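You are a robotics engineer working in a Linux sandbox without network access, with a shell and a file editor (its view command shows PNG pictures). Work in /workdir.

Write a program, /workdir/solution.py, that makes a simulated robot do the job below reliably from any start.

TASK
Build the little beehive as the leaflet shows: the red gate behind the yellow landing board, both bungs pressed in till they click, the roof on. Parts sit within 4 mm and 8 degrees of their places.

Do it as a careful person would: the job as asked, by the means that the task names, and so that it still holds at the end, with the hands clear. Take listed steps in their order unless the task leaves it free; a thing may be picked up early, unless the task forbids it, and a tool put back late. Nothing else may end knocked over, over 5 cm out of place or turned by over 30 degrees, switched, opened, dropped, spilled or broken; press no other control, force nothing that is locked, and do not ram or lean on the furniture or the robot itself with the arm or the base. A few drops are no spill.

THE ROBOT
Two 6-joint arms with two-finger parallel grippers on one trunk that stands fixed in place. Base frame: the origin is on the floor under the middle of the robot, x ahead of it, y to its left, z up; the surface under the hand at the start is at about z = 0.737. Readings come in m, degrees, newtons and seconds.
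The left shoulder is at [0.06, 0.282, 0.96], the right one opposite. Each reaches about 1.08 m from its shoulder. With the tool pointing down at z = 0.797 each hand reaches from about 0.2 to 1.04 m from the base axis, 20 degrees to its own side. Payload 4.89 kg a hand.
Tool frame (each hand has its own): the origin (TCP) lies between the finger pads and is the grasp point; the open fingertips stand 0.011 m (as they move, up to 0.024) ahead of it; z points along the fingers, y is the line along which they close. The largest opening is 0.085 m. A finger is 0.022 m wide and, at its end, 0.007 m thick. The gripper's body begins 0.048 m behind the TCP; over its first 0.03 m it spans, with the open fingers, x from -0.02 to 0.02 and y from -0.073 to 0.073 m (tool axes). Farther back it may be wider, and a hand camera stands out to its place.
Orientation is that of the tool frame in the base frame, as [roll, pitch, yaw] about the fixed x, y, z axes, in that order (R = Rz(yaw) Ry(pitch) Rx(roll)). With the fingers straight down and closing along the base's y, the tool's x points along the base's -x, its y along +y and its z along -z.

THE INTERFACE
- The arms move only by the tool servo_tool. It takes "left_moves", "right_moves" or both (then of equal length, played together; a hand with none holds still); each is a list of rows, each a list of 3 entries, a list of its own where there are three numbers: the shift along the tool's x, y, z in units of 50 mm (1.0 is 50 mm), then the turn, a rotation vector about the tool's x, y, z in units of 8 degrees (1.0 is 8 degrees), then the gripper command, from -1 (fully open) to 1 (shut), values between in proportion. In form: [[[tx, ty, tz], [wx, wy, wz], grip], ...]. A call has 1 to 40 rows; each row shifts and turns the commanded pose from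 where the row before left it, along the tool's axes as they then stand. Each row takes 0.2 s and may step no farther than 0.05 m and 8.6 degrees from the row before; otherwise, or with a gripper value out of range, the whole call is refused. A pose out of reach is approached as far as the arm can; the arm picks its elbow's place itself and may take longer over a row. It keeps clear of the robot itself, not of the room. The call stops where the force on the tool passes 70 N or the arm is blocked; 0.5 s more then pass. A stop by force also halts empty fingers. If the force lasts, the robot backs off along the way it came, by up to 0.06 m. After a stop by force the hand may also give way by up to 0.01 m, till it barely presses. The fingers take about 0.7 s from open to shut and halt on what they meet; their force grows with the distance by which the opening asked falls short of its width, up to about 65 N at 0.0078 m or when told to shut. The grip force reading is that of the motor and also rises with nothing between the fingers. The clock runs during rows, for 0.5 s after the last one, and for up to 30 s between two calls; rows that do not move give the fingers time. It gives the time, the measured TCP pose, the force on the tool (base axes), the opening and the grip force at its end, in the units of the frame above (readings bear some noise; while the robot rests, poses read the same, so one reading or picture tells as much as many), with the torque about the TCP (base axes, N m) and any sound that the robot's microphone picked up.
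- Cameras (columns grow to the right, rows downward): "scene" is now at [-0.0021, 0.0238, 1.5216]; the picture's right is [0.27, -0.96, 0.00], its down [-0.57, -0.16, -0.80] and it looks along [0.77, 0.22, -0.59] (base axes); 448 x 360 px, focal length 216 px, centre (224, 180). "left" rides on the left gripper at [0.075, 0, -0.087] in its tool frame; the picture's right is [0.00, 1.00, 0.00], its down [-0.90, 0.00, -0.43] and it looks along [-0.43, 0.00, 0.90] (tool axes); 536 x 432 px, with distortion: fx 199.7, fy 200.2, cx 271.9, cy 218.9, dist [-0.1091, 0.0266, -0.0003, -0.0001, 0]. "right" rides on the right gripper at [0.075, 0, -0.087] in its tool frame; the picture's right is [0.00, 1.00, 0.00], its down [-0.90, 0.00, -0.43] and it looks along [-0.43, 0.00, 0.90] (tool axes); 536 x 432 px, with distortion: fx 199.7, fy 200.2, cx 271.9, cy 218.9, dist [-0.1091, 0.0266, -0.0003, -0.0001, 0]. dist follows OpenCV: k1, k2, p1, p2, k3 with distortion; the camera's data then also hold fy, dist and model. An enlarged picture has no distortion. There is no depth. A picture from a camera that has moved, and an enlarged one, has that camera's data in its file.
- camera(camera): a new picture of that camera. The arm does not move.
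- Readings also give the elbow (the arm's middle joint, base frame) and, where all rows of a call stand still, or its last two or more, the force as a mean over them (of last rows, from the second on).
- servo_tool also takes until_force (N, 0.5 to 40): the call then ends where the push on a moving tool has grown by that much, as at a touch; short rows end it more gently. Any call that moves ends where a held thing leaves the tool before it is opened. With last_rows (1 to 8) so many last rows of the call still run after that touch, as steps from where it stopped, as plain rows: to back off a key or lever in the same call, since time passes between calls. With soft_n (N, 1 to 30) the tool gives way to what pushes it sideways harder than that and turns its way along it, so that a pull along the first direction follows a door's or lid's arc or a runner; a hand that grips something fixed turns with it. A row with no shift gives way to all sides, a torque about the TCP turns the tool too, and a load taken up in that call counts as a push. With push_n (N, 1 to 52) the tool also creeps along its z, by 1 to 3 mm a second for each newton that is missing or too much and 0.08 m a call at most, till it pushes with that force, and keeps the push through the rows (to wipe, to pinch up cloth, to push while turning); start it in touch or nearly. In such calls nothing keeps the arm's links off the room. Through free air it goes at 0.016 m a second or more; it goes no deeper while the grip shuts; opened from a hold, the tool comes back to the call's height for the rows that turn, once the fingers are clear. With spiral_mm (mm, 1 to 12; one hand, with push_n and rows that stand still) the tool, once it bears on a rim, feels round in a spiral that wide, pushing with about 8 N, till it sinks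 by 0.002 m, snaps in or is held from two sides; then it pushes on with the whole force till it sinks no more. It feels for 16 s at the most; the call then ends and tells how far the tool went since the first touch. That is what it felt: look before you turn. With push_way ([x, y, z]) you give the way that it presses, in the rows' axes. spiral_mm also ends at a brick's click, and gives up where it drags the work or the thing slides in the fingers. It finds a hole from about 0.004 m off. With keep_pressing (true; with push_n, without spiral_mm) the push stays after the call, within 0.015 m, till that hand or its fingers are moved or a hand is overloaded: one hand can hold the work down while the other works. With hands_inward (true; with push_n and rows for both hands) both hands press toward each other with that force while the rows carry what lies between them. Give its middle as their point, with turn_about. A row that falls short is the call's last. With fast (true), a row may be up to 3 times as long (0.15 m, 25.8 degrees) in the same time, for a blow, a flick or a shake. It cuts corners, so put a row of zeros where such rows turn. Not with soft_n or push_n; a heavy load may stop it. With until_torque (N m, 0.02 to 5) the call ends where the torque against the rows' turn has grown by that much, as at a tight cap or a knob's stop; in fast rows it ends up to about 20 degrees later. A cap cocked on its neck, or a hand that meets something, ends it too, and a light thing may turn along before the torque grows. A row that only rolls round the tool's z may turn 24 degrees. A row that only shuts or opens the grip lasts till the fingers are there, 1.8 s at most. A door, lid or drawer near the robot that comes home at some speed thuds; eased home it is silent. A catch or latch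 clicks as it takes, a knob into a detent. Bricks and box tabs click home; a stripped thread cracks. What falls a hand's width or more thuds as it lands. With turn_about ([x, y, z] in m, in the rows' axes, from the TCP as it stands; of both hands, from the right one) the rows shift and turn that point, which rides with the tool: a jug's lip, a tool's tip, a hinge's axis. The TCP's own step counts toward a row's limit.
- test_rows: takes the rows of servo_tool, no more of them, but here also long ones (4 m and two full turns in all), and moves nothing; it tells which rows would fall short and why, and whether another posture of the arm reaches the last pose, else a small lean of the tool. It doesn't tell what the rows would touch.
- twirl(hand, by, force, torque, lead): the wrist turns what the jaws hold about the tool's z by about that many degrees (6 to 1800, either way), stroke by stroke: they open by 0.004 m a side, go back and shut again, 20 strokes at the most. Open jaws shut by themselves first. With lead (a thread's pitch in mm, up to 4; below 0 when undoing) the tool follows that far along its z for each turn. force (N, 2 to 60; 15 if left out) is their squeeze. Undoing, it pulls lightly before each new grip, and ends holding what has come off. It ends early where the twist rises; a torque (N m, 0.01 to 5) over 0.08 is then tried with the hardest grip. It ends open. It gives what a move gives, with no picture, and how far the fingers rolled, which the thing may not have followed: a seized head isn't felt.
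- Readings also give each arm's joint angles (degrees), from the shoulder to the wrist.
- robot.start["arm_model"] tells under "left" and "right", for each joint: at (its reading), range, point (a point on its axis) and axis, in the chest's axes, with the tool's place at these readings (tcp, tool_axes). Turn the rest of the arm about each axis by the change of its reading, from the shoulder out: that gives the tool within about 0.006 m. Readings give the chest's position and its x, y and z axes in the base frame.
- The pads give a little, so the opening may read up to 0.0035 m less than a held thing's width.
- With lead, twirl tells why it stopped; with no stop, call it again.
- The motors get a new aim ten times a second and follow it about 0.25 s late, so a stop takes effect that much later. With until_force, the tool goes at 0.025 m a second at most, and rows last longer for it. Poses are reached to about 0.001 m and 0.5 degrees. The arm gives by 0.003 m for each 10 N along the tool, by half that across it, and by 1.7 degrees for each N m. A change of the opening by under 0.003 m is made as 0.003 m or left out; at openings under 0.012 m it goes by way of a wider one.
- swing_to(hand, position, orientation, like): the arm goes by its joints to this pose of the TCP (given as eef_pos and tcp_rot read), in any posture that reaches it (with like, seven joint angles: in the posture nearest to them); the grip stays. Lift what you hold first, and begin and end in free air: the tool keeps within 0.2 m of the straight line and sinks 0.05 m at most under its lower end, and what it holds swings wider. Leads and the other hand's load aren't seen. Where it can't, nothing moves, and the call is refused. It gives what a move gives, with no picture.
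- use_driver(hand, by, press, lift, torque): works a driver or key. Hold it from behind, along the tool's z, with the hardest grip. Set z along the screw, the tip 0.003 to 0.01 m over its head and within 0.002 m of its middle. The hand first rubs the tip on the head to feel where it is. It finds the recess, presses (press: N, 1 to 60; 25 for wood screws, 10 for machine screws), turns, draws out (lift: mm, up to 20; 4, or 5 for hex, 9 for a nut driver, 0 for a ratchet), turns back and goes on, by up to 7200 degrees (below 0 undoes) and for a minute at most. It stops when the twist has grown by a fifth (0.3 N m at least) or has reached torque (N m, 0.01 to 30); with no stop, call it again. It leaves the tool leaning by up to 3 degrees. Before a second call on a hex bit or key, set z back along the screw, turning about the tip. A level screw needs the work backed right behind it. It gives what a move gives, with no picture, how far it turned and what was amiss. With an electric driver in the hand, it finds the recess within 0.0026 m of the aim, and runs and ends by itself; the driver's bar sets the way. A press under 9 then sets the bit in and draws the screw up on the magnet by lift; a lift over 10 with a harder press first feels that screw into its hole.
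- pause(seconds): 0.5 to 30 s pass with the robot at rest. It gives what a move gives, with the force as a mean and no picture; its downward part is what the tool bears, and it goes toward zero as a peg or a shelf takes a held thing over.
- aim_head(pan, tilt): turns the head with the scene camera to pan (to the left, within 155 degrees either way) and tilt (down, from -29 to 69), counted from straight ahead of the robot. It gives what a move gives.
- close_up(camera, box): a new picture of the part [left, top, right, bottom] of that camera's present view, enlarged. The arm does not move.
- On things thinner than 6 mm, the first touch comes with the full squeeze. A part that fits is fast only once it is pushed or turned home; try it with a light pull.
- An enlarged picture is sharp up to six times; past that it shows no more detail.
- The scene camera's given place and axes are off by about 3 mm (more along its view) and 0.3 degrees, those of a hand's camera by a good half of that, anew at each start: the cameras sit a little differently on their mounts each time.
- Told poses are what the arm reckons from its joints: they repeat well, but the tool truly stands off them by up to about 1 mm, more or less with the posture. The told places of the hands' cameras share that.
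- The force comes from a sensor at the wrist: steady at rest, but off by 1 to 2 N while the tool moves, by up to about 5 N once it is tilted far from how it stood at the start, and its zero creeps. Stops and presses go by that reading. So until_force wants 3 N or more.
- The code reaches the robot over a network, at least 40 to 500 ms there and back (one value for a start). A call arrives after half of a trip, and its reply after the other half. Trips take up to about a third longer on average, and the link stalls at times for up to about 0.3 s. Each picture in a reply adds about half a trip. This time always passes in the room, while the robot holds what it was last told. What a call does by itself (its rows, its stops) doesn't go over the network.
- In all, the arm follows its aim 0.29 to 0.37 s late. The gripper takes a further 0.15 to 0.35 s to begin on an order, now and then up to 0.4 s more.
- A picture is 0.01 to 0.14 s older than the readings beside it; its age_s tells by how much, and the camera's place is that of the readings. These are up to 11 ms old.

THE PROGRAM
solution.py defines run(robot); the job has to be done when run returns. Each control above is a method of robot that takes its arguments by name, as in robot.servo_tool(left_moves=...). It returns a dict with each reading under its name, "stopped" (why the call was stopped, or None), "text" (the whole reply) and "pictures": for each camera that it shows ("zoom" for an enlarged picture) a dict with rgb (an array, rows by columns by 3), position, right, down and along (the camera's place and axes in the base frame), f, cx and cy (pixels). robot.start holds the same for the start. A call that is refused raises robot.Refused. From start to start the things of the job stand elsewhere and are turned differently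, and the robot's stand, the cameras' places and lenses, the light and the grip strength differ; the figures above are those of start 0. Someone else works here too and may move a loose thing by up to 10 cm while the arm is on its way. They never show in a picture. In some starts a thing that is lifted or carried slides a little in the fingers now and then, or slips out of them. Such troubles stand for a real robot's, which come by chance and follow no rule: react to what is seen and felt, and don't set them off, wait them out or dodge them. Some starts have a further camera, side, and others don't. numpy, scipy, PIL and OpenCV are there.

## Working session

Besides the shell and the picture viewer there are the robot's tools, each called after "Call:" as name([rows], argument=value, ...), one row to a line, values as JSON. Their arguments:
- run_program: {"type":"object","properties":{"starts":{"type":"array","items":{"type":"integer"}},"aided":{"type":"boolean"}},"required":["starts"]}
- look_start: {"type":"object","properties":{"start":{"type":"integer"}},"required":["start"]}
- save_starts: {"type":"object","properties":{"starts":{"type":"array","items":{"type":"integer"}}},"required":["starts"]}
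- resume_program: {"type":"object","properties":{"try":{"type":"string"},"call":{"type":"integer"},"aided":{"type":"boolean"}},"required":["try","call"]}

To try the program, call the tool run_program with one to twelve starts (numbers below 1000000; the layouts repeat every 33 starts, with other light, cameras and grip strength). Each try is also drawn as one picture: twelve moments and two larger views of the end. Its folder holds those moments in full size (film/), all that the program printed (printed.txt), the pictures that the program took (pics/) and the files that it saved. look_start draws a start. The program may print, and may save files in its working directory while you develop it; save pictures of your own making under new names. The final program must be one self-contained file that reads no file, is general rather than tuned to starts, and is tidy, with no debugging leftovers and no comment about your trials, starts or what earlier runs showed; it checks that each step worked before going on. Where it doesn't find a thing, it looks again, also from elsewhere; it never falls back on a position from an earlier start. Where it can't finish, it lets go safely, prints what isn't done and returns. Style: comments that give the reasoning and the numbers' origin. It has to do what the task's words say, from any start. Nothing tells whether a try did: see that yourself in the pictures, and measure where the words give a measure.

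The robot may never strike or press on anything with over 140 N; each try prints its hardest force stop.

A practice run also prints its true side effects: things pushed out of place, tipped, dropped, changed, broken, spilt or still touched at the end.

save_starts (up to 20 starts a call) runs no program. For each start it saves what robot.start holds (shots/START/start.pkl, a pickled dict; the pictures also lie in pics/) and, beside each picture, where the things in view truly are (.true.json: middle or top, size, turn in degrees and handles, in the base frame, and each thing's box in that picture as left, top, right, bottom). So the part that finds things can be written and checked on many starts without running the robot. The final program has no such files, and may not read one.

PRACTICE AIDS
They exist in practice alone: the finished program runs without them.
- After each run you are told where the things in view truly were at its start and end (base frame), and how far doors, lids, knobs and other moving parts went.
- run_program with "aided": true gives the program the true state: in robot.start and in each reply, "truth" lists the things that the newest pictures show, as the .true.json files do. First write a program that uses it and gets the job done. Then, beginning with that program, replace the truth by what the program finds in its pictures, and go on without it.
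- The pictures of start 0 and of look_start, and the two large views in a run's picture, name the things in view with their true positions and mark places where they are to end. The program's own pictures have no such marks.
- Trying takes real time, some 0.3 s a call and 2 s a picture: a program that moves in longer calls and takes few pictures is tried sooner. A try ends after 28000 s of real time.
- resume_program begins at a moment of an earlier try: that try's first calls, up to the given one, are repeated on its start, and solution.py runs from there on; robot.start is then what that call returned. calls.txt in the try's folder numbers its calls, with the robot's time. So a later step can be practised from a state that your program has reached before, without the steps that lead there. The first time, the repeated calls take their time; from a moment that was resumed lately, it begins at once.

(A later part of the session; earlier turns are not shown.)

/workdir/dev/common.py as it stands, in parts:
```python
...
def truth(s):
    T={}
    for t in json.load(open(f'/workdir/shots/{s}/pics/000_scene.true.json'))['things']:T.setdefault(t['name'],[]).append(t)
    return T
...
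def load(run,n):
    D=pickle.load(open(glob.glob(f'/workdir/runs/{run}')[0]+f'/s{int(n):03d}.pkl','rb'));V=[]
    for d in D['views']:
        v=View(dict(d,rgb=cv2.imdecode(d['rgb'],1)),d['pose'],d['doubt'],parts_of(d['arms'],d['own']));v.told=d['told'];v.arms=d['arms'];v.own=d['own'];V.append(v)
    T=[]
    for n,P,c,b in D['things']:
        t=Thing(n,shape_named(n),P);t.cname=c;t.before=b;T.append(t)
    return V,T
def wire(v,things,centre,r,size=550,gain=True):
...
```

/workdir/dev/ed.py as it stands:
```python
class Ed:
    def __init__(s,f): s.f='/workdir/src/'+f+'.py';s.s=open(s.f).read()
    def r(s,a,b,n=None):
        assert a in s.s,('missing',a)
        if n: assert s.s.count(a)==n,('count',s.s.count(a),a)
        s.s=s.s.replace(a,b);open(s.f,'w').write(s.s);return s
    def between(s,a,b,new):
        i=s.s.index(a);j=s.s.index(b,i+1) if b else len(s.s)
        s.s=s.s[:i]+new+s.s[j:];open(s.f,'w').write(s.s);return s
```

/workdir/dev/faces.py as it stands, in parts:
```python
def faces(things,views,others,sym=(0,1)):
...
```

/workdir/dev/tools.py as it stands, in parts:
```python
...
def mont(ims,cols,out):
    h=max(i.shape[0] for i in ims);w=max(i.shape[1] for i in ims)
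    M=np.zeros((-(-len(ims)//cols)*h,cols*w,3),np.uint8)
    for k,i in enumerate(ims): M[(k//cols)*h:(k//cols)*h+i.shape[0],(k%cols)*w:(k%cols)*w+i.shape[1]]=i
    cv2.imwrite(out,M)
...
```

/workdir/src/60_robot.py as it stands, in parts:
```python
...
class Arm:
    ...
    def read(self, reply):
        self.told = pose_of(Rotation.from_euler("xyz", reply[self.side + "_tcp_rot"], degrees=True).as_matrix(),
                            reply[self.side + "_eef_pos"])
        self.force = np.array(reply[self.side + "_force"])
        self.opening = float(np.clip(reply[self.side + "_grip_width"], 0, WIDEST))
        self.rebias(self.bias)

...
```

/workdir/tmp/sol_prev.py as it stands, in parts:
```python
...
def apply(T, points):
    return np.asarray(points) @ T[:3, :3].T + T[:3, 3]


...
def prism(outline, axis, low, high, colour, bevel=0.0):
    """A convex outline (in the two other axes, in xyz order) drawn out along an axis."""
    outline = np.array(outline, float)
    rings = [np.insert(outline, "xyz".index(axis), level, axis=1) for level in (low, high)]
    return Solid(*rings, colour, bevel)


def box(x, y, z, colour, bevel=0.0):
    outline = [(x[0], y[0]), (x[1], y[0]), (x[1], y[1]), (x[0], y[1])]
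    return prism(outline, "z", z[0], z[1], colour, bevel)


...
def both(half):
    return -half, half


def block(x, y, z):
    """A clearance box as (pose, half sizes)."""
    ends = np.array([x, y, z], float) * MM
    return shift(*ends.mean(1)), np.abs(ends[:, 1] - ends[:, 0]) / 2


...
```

```bash
cd /workdir && sed -n '/===== 4/,$p' runs/011_start16/log.txt | grep -v "lock" | awk '!/  mv/ || /TOUCH|stopped|short/' | sed 's/ view .*//; s/sd ([^)]*)//' | cut -c1-170; tail -7 runs/011_start16/log.txt | cut -c1-250
```

```text
[202|24] ===== 4 gate
[202|24] route gate 1.24 [('left', 'tcp 0 -15 95 z 0.0 -0.0 -1.0 x 0 -1 0')]
[207|24] snap 21 study gate [0.9  0.94]  dpart (0.6 0.1 -0.6 | 0.11 -0.47 -0.87) dbase (0.9 -0.0 -0.1 | -0.00 -0.00 -0.77)
[219|24] snap 22 study gate [0.95 0.96]  dhold (0.1 0.5 -0.2 | 0.44 -0.17 0.37) dbase (-0.4 -0.1 0.2 | -0.04 0.01 -0.04)
[222|25] snap 23 study gate [0.93 0.93]  dhold (-0.2 -0.0 0.2 | -0.08 0.11 0.02) dbase (0.2 0.1 0.1 | -0.04 0.01 0.00)
[228|25] off at entry (0.5 0.0 0.5 | 0.27 -0.23 -0.04)
[233|25] lowered to 1.4 drop 1.0
[237|25] snap 24 study gate [0.91 0.94]  dpart (-0.5 0.1 -0.7 | 0.03 -0.17 -0.09) dbase (-0.1 -0.1 0.1 | -0.04 0.02 0.02)
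[237|25] seated (-0.7 -0.5 -0.8 | 0.24 0.14 -0.04)
[237|25] ===== 5 frame
[237|25] route frame 1.55 [('left', 'tcp 0 -6 13 z 0.0 0.3 -1.0 x 0 -1 -0')]
[241|26] snap 25 study frame [0.91 0.82]  dpart (-0.5 -1.9 -0.0 | -3.22 -0.76 0.18) dbase (0.0 0.7 -0.1 | -0.06 -0.01 0.28)
[258|27] snap 26 study frame [0.93 0.89]  dhold (-0.9 -0.7 -0.1 | -1.72 0.38 0.21) dbase (0.7 0.1 -0.0 | -0.00 0.01 -0.04)
[262|27] snap 27 study frame [0.9 0.9]  dhold (-0.2 0.1 0.3 | -0.04 -0.01 -0.12) dbase (-0.2 -0.2 0.0 | 0.00 0.02 -0.01)
[264|27] off at entry (-0.1 0.2 0.3 | -0.24 -0.12 0.16)
[270|27] lowered to 8.6 drop 8.5
[274|28] snap 28 study frame [0.96 0.86]  dpart (1.0 0.2 -0.4 | -0.08 0.47 0.05) dbase (-0.1 0.0 0.2 | -0.02 0.03 -0.05)
[274|28] seated (-1.0 0.5 -0.5 | -0.41 -0.04 0.27)
[274|28] ===== 6 frame
[274|28] route frame 1.1 [('left', 'tcp 0 -18 6 z 0.0 0.3 -1.0 x 0 -1 -0')]
[278|28] snap 29 study frame [0.89 0.81]  dpart (-0.1 0.2 0.0 | -0.09 0.14 -0.04) dbase (-0.1 0.2 -0.0 | -0.07 -0.01 -0.02)
[293|29] snap 30 study frame [0.88 0.88]  dhold (0.3 -0.1 0.4 | -0.01 -0.32 0.05) dbase (0.1 -0.0 0.1 | -0.02 0.03 0.09)
[297|30] snap 31 study frame [0.89 0.88]  dhold (0.2 0.1 -0.5 | 0.09 0.13 -0.13) dbase (0.1 0.1 0.0 | -0.01 0.02 -0.00)
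[300|30] off at entry (-0.3 -0.4 0.4 | -0.20 0.05 -0.17)
[307|30] lowered to 0.4 drop 1.0
[311|31] snap 32 study frame [0.95 0.88]  dpart (-1.2 0.0 -0.0 | 0.03 0.13 -0.25) dbase (-0.4 0.1 0.2 | -0.05 0.01 -0.04)
[311|31] seated (-0.8 -1.1 -0.4 | -0.07 0.09 -0.07)
[311|31] ===== 7 frame
[311|31] route frame 1.55 [('right', 'tcp 0 -6 13 z 0.0 0.3 -1.0 x 0 -1 -0')]
[321|32] snap 33 study frame [0.87 0.82]  dpart (0.2 0.5 -0.1 | -0.18 0.21 0.01) dbase (0.1 0.5 -0.0 | -0.05 -0.01 0.04)
[338|33] snap 34 study frame [0.85 0.86]  dhold (0.3 -0.2 -1.0 | -0.24 0.05 0.24) dbase (0.3 0.0 0.1 | -0.04 0.02 0.01)
[342|34] snap 35 study frame [0.84 0.87]  dhold (-0.1 0.1 0.1 | 0.44 -0.10 -0.10) dbase (0.2 0.3 0.0 | -0.03 0.02 0.03)
[342|34] off at entry (-0.1 0.5 -0.1 | 0.11 -0.06 0.28)
[349|34] lowered to 5.4 drop 5.5
[353|35] snap 36 study frame [0.95 0.88]  dpart (0.2 0.4 0.1 | 0.73 0.32 0.48) dbase (-0.2 -0.1 0.2 | -0.05 0.03 0.01)
[353|35] seated (-1.4 0.4 -0.4 | -0.14 0.74 0.50)
[353|35] ===== 8 frame
[353|35] route frame 1.58 [('right', 'tcp 0 12 6 z 0.0 0.5 -0.9 x 0 -1 -1')]
[358|35] snap 37 study frame [0.82 0.83]  dpart (0.2 -0.4 -0.1 | -0.05 0.10 0.01) dbase (0.1 -0.5 -0.1 | -0.03 -0.03 0.06)
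[377|37] snap 38 study frame [0.87 0.86]  dhold (-0.1 0.1 0.2 | -0.30 -0.04 0.13) dbase (0.0 0.3 0.1 | -0.04 0.03 0.01)
[380|38] snap 39 study frame [0.93 0.86]  dhold (-0.0 -0.2 0.0 | 0.12 -0.01 0.18) dbase (-0.0 -0.1 0.1 | -0.03 0.03 -0.01)
[380|38] off at entry (0.2 0.8 -0.6 | 0.16 0.01 -0.28)
[389|38] lowered to 2.0 drop 1.0
[393|39] snap 40 study frame [0.98 0.87]  dpart (1.1 -0.3 -0.3 | 0.04 0.16 0.13) dbase (0.0 0.3 0.2 | -0.04 0.02 0.07)
[393|39] seated (-0.3 1.3 -1.0 | 0.09 0.04 0.04)
[393|39] ===== 9 frame
[393|39] route frame 0.99 [('right', 'tcp 0 -6 13 z 0.0 0.3 -1.0 x 0 -1 -0')]
[398|39] snap 41 study frame [0.86 0.86]  dpart (0.1 0.2 -0.1 | -0.03 0.14 -0.04) dbase (0.0 0.2 -0.1 | -0.04 -0.03 -0.02)
[414|41] snap 42 study frame [0.9  0.85]  dhold (-1.0 -0.0 -0.1 | -0.32 0.14 -0.01) dbase (0.5 0.3 0.2 | -0.06 0.03 0.00)
[418|42] snap 43 study frame [0.91 0.88]  dhold (-0.0 -0.1 -0.1 | -0.10 -0.03 0.17) dbase (-0.2 0.1 0.0 | -0.07 0.02 -0.02)
[418|42] off at entry (0.5 0.3 0.2 | 0.13 0.14 -0.07)
[426|42] lowered to 5.6 drop 5.5
[430|43] snap 44 study frame [0.91 0.87]  dpart (-0.8 0.1 0.7 | -0.06 0.54 0.18) dbase (-0.1 0.0 0.3 | -0.07 0.02 -0.01)
[430|43] seated (-1.2 -0.3 -0.5 | -0.29 -0.03 0.12)
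[430|43] ===== 10 excluder
[430|43] route excluder 1.36 [('right', 'tcp 0 -6 13 z 0.0 0.3 -1.0 x 0 -1 -0')]
[435|43] snap 45 study excluder [0.92 0.81]  dpart (-0.1 0.2 -0.0 | -0.04 0.01 -0.04) dbase (-0.1 0.2 -0.0 | -0.03 -0.03 0.01)
[452|45] snap 46 study excluder [0.87 0.85]  dhold (-0.7 0.0 -0.2 | -0.15 0.12 -0.03) dbase (0.3 0.3 0.0 | -0.07 0.02 -0.00)
[456|46] snap 47 study excluder [0.9  0.86]  dhold (0.0 -0.0 -0.1 | 0.06 0.04 0.01) dbase (-0.2 -0.2 -0.0 | -0.07 0.01 0.01)
[456|46] off at entry (-0.2 1.0 0.2 | -0.01 0.14 -0.19)
[465|46] lowered to 8.8 drop 8.5
[468|47] snap 48 study excluder [0.95 0.91]  dpart (0.3 -0.1 0.4 | 0.48 -0.32 -0.09) dbase (0.3 -0.2 0.1 | -0.06 0.04 0.02)
[468|47] seated (-1.1 0.4 -0.6 | 0.69 0.51 -0.15)
[468|47] ===== 11 feeder
[468|47] route feeder 1.11 [('right', 'tcp 0 -6 15 z 0.0 0.3 -1.0 x 0 -1 -0')]
[472|47] snap 49 study feeder [0.72 0.87]  dpart (-0.3 -0.5 0.5 | -0.37 -0.09 -0.06) dbase (0.3 -0.1 -0.1 | -0.02 -0.03 -0.02)
[488|49] snap 50 study feeder [0.88 0.86]  dhold (-1.9 -0.3 1.7 | -0.46 0.58 0.37) dbase (-0.1 0.5 0.2 | -0.07 0.03 -0.00)
[492|50] snap 51 study feeder [0.88 0.86]  dhold (0.8 0.1 -0.8 | -0.14 -0.36 -0.24) dbase (-0.1 -0.1 0.2 | -0.06 0.02 0.01)
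[495|50] off at entry (0.2 0.3 0.2 | 0.07 0.00 0.13)
[502|50] lowered to 11.5 drop 10.0
[506|51] snap 52 study feeder [0.83 0.85]  dpart (-1.6 -0.5 1.2 | -0.24 0.64 -0.36) dbase (0.4 -0.0 0.0 | -0.05 0.04 0.00)
[506|51] seated (-0.7 -1.5 0.1 | -0.23 -0.16 -0.39)
[506|51] ===== 12 crown board
[506|51] route crown board 0.53 [('left', 'tcp -0 0 33 z 0.0 -0.0 -1.0 x 1 0 0')]
[516|51] snap 53 study crown board [0.05]  dpart (1.1 -1.1 0.2 | -0.00 0.00 -0.21)
[506|51] seated (-0.7 -1.5 0.1 | -0.23 -0.16 -0.39)
[506|51] ===== 12 crown board
[506|51] route crown board 0.53 [('left', 'tcp -0 0 33 z 0.0 -0.0 -1.0 x 1 0 0')]
[513|51]   mv r 18  [ 500.2 -550.7 1169.2] (0.2 -0.7 -0.8 | 0.03 -0.09 0.05) F [ 0.2  0.1 -0.3] w 36.6  
[516|51]   mv l 13  [599.9 442.9 817.1] (0.6 -0.1 0.3 | 0.09 0.01 0.24) F [0.3 0.1 0. ] w 37.7  
[516|51] lock crown board [0.05, 0.04, 0.04]
[516|51] snap 53 study crown board [0.05] sd (0.9 0.9 0.3 | 0.03 0.03 0.20) dpart (1.1 -1.1 0.2 | -0.00 0.00 -0.21) view (0.4 0.2 -0.4 | 0.05 -0.06 0.05)
```

View /workdir/runs/011_start16/film.png

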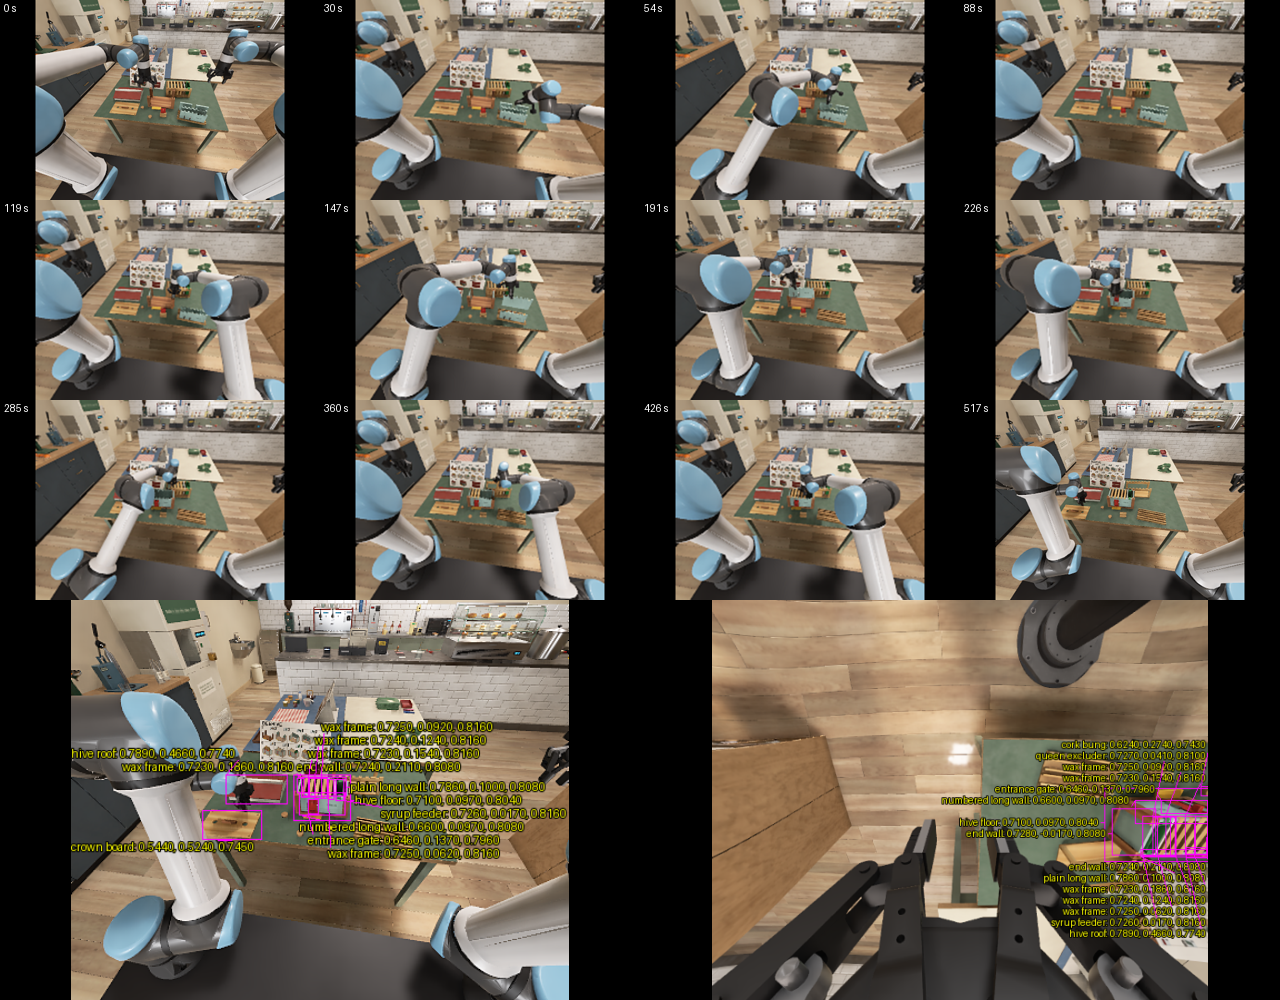

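```bash
cd /workdir && cat dev/reach.py dev/t_search.py; cat > /tmp/a.py <<'E'
exec(open('/workdir/dev/common.py').read())
import re
L=open('/workdir/runs/011_start16/log.txt').read()
for n,name in re.findall(r'snap (\d+) study ([a-z ]+) \[.*dhold',L):
    if name in('gate',):continue
    V,T=load('011_start16',n)
    g=[t for t in T if t.cname in('left','right')][0]
    if name=='frame' and int(n)>31:continue
    TH=0.0003
    faces([g],V,T,sym=(1,) if 'long' in name else (0,1))
E
python3 /tmp/a.py
```

```text
import sys,json,glob,time;sys.path.insert(0,'dev')
from tools import *
for f in('10_geometry','20_parts','25_hand','30_vision','40_reach','50_grasps'):exec(open(f'src/{f}.py').read())
t0=time.time();K=kinds_of_parts();print(time.time()-t0,{k:len(v.grasps) for k,v in K.items()})
L={'L':Linkage([0.06,0.42,0.96]),'R':Linkage([0.06,-0.42,0.96])}
T=shift(0.6,0.1,1)@turn('z',30)@turn('x',160)@turn('y',20);print(np.abs(L['L'].poses(L['L'].stances(T))-T).max())
H=FLOOR_TOP+114
plan=[('end wall',place(-114,0,FLOOR_TOP)),('end wall',place(114,0,FLOOR_TOP)),('plain long wall',place(0,61,FLOOR_TOP)),('numbered long wall',place(0,-61,FLOOR_TOP)),('gate',place(GATE_X,-68.5,FLOOR_TOP))]+[('frame',place(x,0,H)) for x in FRAME_NOTCHES]+[('excluder',place(EXCLUDER_NOTCH,0,H)),('feeder',place(FEEDER_NOTCH,0,H)),('crown board',place(0,0,130)),('bung',place(-75,0,130.5)),('bung',place(75,0,130.5)),('roof',place(0,0,120))]
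built=[Thing('f',floor_shape(),np.eye(4))];ok=[]
for n,P in plan:
    k=K[n];B=blocks_of(built);drop=np.full(len(k.grasps),99.)
    for d in(12,10,8,6,4,2,0):
        for w in np.unique(k.widths):
            m=k.widths==w;g=shape_gaps(hand_shape(round(w/MM)+2),shift(z=d*MM)@P@k.grasps[m],B,0.003)
            i=np.flatnonzero(m)[g>0.0004];drop[i]=d
    c=k.costs+drop*0.2;ok.append(c);i=c.argmin();print(n,(drop<99).sum(),round(c[i],2),drop[i],end=' | ')
    built.append(Thing(n,k.shape,P))
print()
for s in range(20):
    t=[t for t in json.load(open(f'shots/{s}/pics/000_scene.true.json'))['things'] if t['name']=='hive floor'][0]
    F=shift(*t['centre'][:2],t['foot_top_z'][0])@turn('z',t['yaw'])@shift(0,0.015,0)
    o=[]
    for dx in(0,-0.04):
      for (n,P),c in zip(plan,ok):
        k=K[n];best=[]
        for a in 'LR':
            b=99
            for tn in k.turns[:2]:
                G=shift(dx)@F@P@k.grasps
                m=L[a].reaches(G,0.004)&L[a].reaches(shift(z=k.travel+0.02)@G,0.004)
                if m.any():b=min(b,c[m].min()-c.min())
            best.append(b)
        o.append(''.join('-' if b>9 else str(int(round(b*2))) for b in best))
      o.append('|')
    print(s,F[:2,3],t['yaw'],' '.join(o))
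exec(open('/workdir/dev/common.py').read())
rng=np.random.default_rng(0)
fr=frame_shape();ew=end_wall_shape();I=np.eye(4)
SH=dict(floor=floor_shape(),roof=roof_shape(),crown=crown_shape(),lw=long_wall_shape(False),nw=long_wall_shape(True),wr=wall_rack_shape(),frk=frame_rack_shape(),ex=excluder_shape(),fe=feeder_shape(),st=stand_shape(),g=gate_shape(),b=bung_shape(),lf=leaflet_shape())
ims=[]
for s in map(int,sys.argv[1:]):
    v=view_of(data(s)['over']);T=truth(s);t0=time.time();table=Table(v,0.74)
    G={'wall':[Thing('wrack',SH['wr'],I),Thing('lw',SH['lw'],place(0,0,8)),Thing('lw',SH['nw'],place(0,-45,8)),Thing('end',ew,place(-68,45,8,90)),Thing('end',ew,place(68,45,8,90))],
      'frames':[Thing('frack',SH['frk'],I)]+[Thing('f',sh,place(x,0,126)) for sh,x in zip([fr]*5+[SH['ex'],SH['fe']],RACK_NOTCHES)],
      'roof':[Thing('roof',SH['roof'],I)],'floor':[Thing('floor',SH['floor'],I)],'crown':[Thing('crown',SH['crown'],I)],'leaflet':[Thing('leaflet',SH['lf'],I)],
      'stand':[Thing('stand',SH['st'],I)],'b1':[Thing('b',SH['b'],I)],'b2':[Thing('b',SH['b'],I)],'gate':[Thing('g',SH['g'],I)]}
    known=[];o=[]
    for n,g in G.items():
        q=search(g,[v],known,table,rng,fallen=n=='gate');known+=g
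        o.append(f"{n}{heading(g[0].pose):.0f}:"+','.join(str(int(x*100)) for x in SEARCHLOG[-1]))
    print(s,f'{time.time()-t0:.0f}s',(table.thing.shape.high[:2]*2).round(2),' '.join(o))
    c=v.project(np.array([0.8,0.15,0.76]))[0].astype(int)
    ims.append(draw(globals(),v,known,sc=1)[max(0,c[1]-220):c[1]+150,max(0,c[0]-290):c[0]+290])
mont(ims,3,'/workdir/tmp/m.png')

 plain long wall: +z102.0->101.55(14) +z115.0->114.54(64) 
 plain long wall: +z102.0->101.60(13) +z115.0->114.48(64) 
 numbered long wall: +z60.0->60.48(13) +z102.0->101.48(15) +z115.0->114.43(64) -z-0.0->-0.71(16) 
 numbered long wall: +z60.0->60.56(13) +z102.0->101.46(12) +z115.0->114.37(67) -z-0.0->-0.75(16) 
 frame: +x5.0->5.81(10) 
 frame: +x5.0->5.72(10) 
 feeder: +y47.0->45.45(28) +z0.0->2.24(16) 
 feeder: +y47.0->44.93(27) +z0.0->1.59(15) -z-98.0->-99.57(6) 
```

```bash
cd /workdir && cat > /tmp/a.py <<'E'
exec(open('/workdir/dev/common.py').read())
ims=[]
for n in (49,50,52):
    V,T=load('011_start16',n)
    g=[t for t in T if t.name=='feeder'][0]
    for v in V:
        ims.append(wire(v,[g],apply(g.pose,(0,0,-0.03)),215 if v.own is not None else 100,450,False))
mont([ims[i] for i in (0,2,4,1,3,5)],3,'/workdir/tmp/m.png')
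print([ (t['name'],t['size']) for n,l in truth(16).items() for t in l[:1]])
E
python3 /tmp/a.py
```

```text
[('hive floor', [0.256, 0.18, 0.142]), ('end wall', [0.104, 0.01, 0.115]), ('plain long wall', [0.21, 0.01, 0.115]), ('numbered long wall', [0.21, 0.018, 0.115]), ('entrance gate', [0.044, 0.022, 0.09]), ('wax frame', [0.016, 0.131, 0.098]), ('queen excluder', [0.006, 0.131, 0.11]), ('syrup feeder', [0.034, 0.131, 0.098]), ('crown board', [0.256, 0.15, 0.024]), ('hive roof', [0.286, 0.188, 0.083]), ('cork bung', [0.032, 0.031, 0.02])]
```

View /workdir/tmp/m.png

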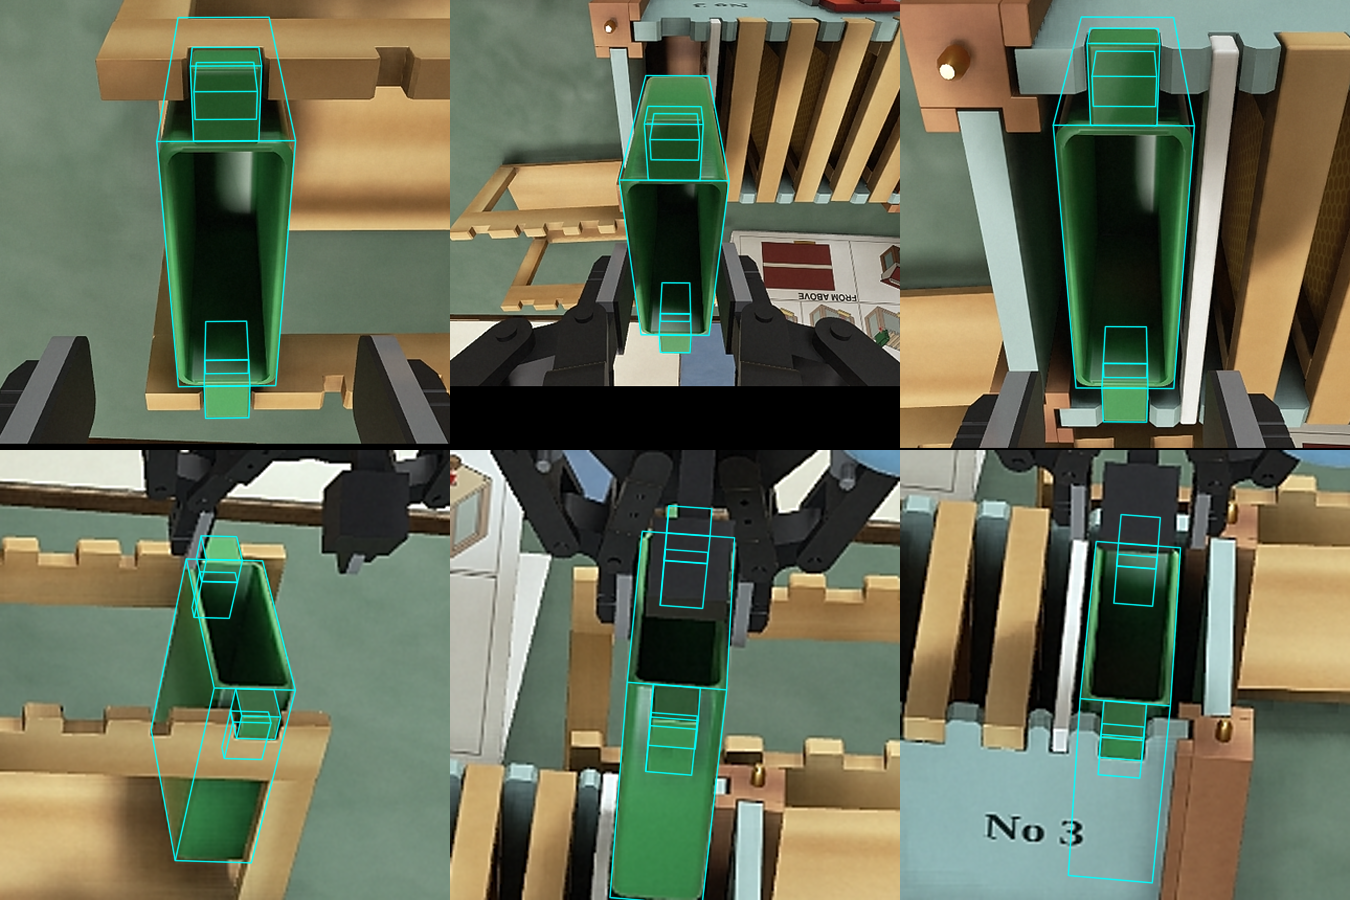

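```bash
cd /workdir && cat > /tmp/e.py <<'E'
import sys;sys.path.insert(0,'/workdir/dev')
from ed import Ed
e=Ed('20_parts')
e.r('''    solids = [box(both(17), both(47), (-98, 0), "green", 2.0)]''','''    half = [(17, -44.8), (17, 44.8), (15.8, 46), (-15.8, 46)]
    solids = [prism(half + [(-x, -y) for x, y in half], "z", -98, 0, "green")]''')
e.r("j * 47, j * 65.5","j * 46, j * 65.5").r("j * 47, j * 54.5","j * 46, j * 54.5").r("block(both(17), both(47)","block(both(17), both(46)")
E
python3 /tmp/e.py; python3 dev/reach.py | tail -20 | cut -c1-150
```

```text
0 [0.8  0.17] -88.0 08 00 02 00 00 03 01 01 01 00 00 00 01 03 01 02 | 02 00 01 00 00 01 01 01 00 00 00 00 00 03 00 02 |
1 [0.8  0.25] -4.0 00 1- 0- 01 00 01 01 01 02 02 04 0- 02 01 0- 04 | 00 0- 05 00 00 00 00 01 01 02 02 04 01 01 03 04 |
2 [0.81 0.16] -166.0 0- 00 00 01 0- 0- 0- 0- 02 01 01 00 01 0- 01 02 | 0- 00 00 01 0- 0- 0- 02 01 00 00 00 00 03 00 00 |
3 [0.8  0.12] -94.0 02 00 01 00 00 01 01 01 00 00 00 00 00 03 00 02 | 01 00 01 00 00 01 00 00 00 00 00 00 00 01 00 00 |
4 [0.72 0.19] 177.0 02 00 00 01 0- 01 01 00 00 00 00 00 00 01 00 00 | 01 00 00 00 0- 01 00 00 00 00 00 00 00 01 00 00 |
5 [0.92 0.15] -96.0 0- 01 -- 02 01 0- 0- 09 05 02 02 02 2- 1- 13 -- | 0- 00 -- 01 00 0- 07 02 02 01 01 02 02 0- 13 0- |
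6 [0.76 0.19] -89.0 05 00 02 00 00 03 01 01 00 00 00 00 01 03 01 02 | 02 00 01 00 00 01 01 00 00 00 00 00 00 01 00 00 |
7 [0.77 0.13] -102.0 0- 00 01 00 00 03 01 01 00 00 00 00 00 03 00 00 | 02 00 00 00 00 01 01 00 00 00 00 00 00 01 00 00 |
8 [0.82 0.18] -84.0 08 00 0- 01 00 03 01 01 01 01 01 00 02 03 01 04 | 02 00 05 00 00 01 01 01 00 00 00 00 01 03 01 02 |
9 [0.88 0.16] 86.0 01 0- 01 -- -- 01 01 01 02 05 05 0- 0- 03 0- 0- | 00 0- 01 17 -- 00 01 01 01 02 03 05 02 01 0- 04 |
10 [0.81 0.14] 89.0 00 04 00 02 -- 00 00 00 01 01 01 03 01 01 03 02 | 00 02 00 01 0- 00 00 00 00 00 01 02 00 00 01 00 |
11 [0.77 0.08] -99.0 01 00 00 00 00 01 00 00 00 00 00 00 00 01 00 00 | 01 00 00 00 00 00 00 00 00 00 00 00 00 01 00 00 |
12 [0.86 0.15] -93.0 0- 00 2- 01 00 05 02 02 01 01 01 01 02 0- 01 04 | 0- 00 02 00 00 03 02 01 01 00 00 00 01 03 01 02 |
13 [0.75 0.08] 95.0 00 00 00 00 0- 00 00 00 00 00 00 00 00 00 01 00 | 00 00 00 00 00 00 00 00 00 00 00 00 00 00 00 00 |
14 [0.9  0.15] -67.0 02 11 1- 0- 00 03 02 01 01 01 01 22 0- 0- 13 0- | 02 01 0- 0- 00 01 01 01 01 01 01 02 0- 03 13 0- |
15 [0.87 0.12] -5.0 00 -- 02 01 00 00 01 01 02 25 -5 -- 01 01 1- 04 | 00 -- 01 00 00 00 00 01 01 02 12 34 01 01 13 02 |
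16 [0.72 0.1 ] -89.0 00 00 00 00 00 00 00 00 00 00 00 00 00 01 00 00 | 00 00 00 00 00 00 00 00 00 00 00 00 00 00 00 00 |
17 [0.86 0.08] -12.0 00 -- 02 00 00 00 00 01 11 -2 -2 -4 01 01 13 02 | 00 -5 01 00 00 00 00 00 00 01 41 -3 00 00 13 02 |
18 [0.74 0.13] 6.0 00 0- 00 00 00 00 00 00 00 01 01 03 00 00 01 00 | 00 02 00 00 00 00 00 00 00 00 00 02 00 00 01 00 |
19 [0.77 0.29] -79.0 0- 00 0- 01 00 05 02 02 01 01 01 02 0- 0- 03 0- | 0- 00 0- 01 00 03 02 01 01 01 01 00 02 03 01 04 |
```

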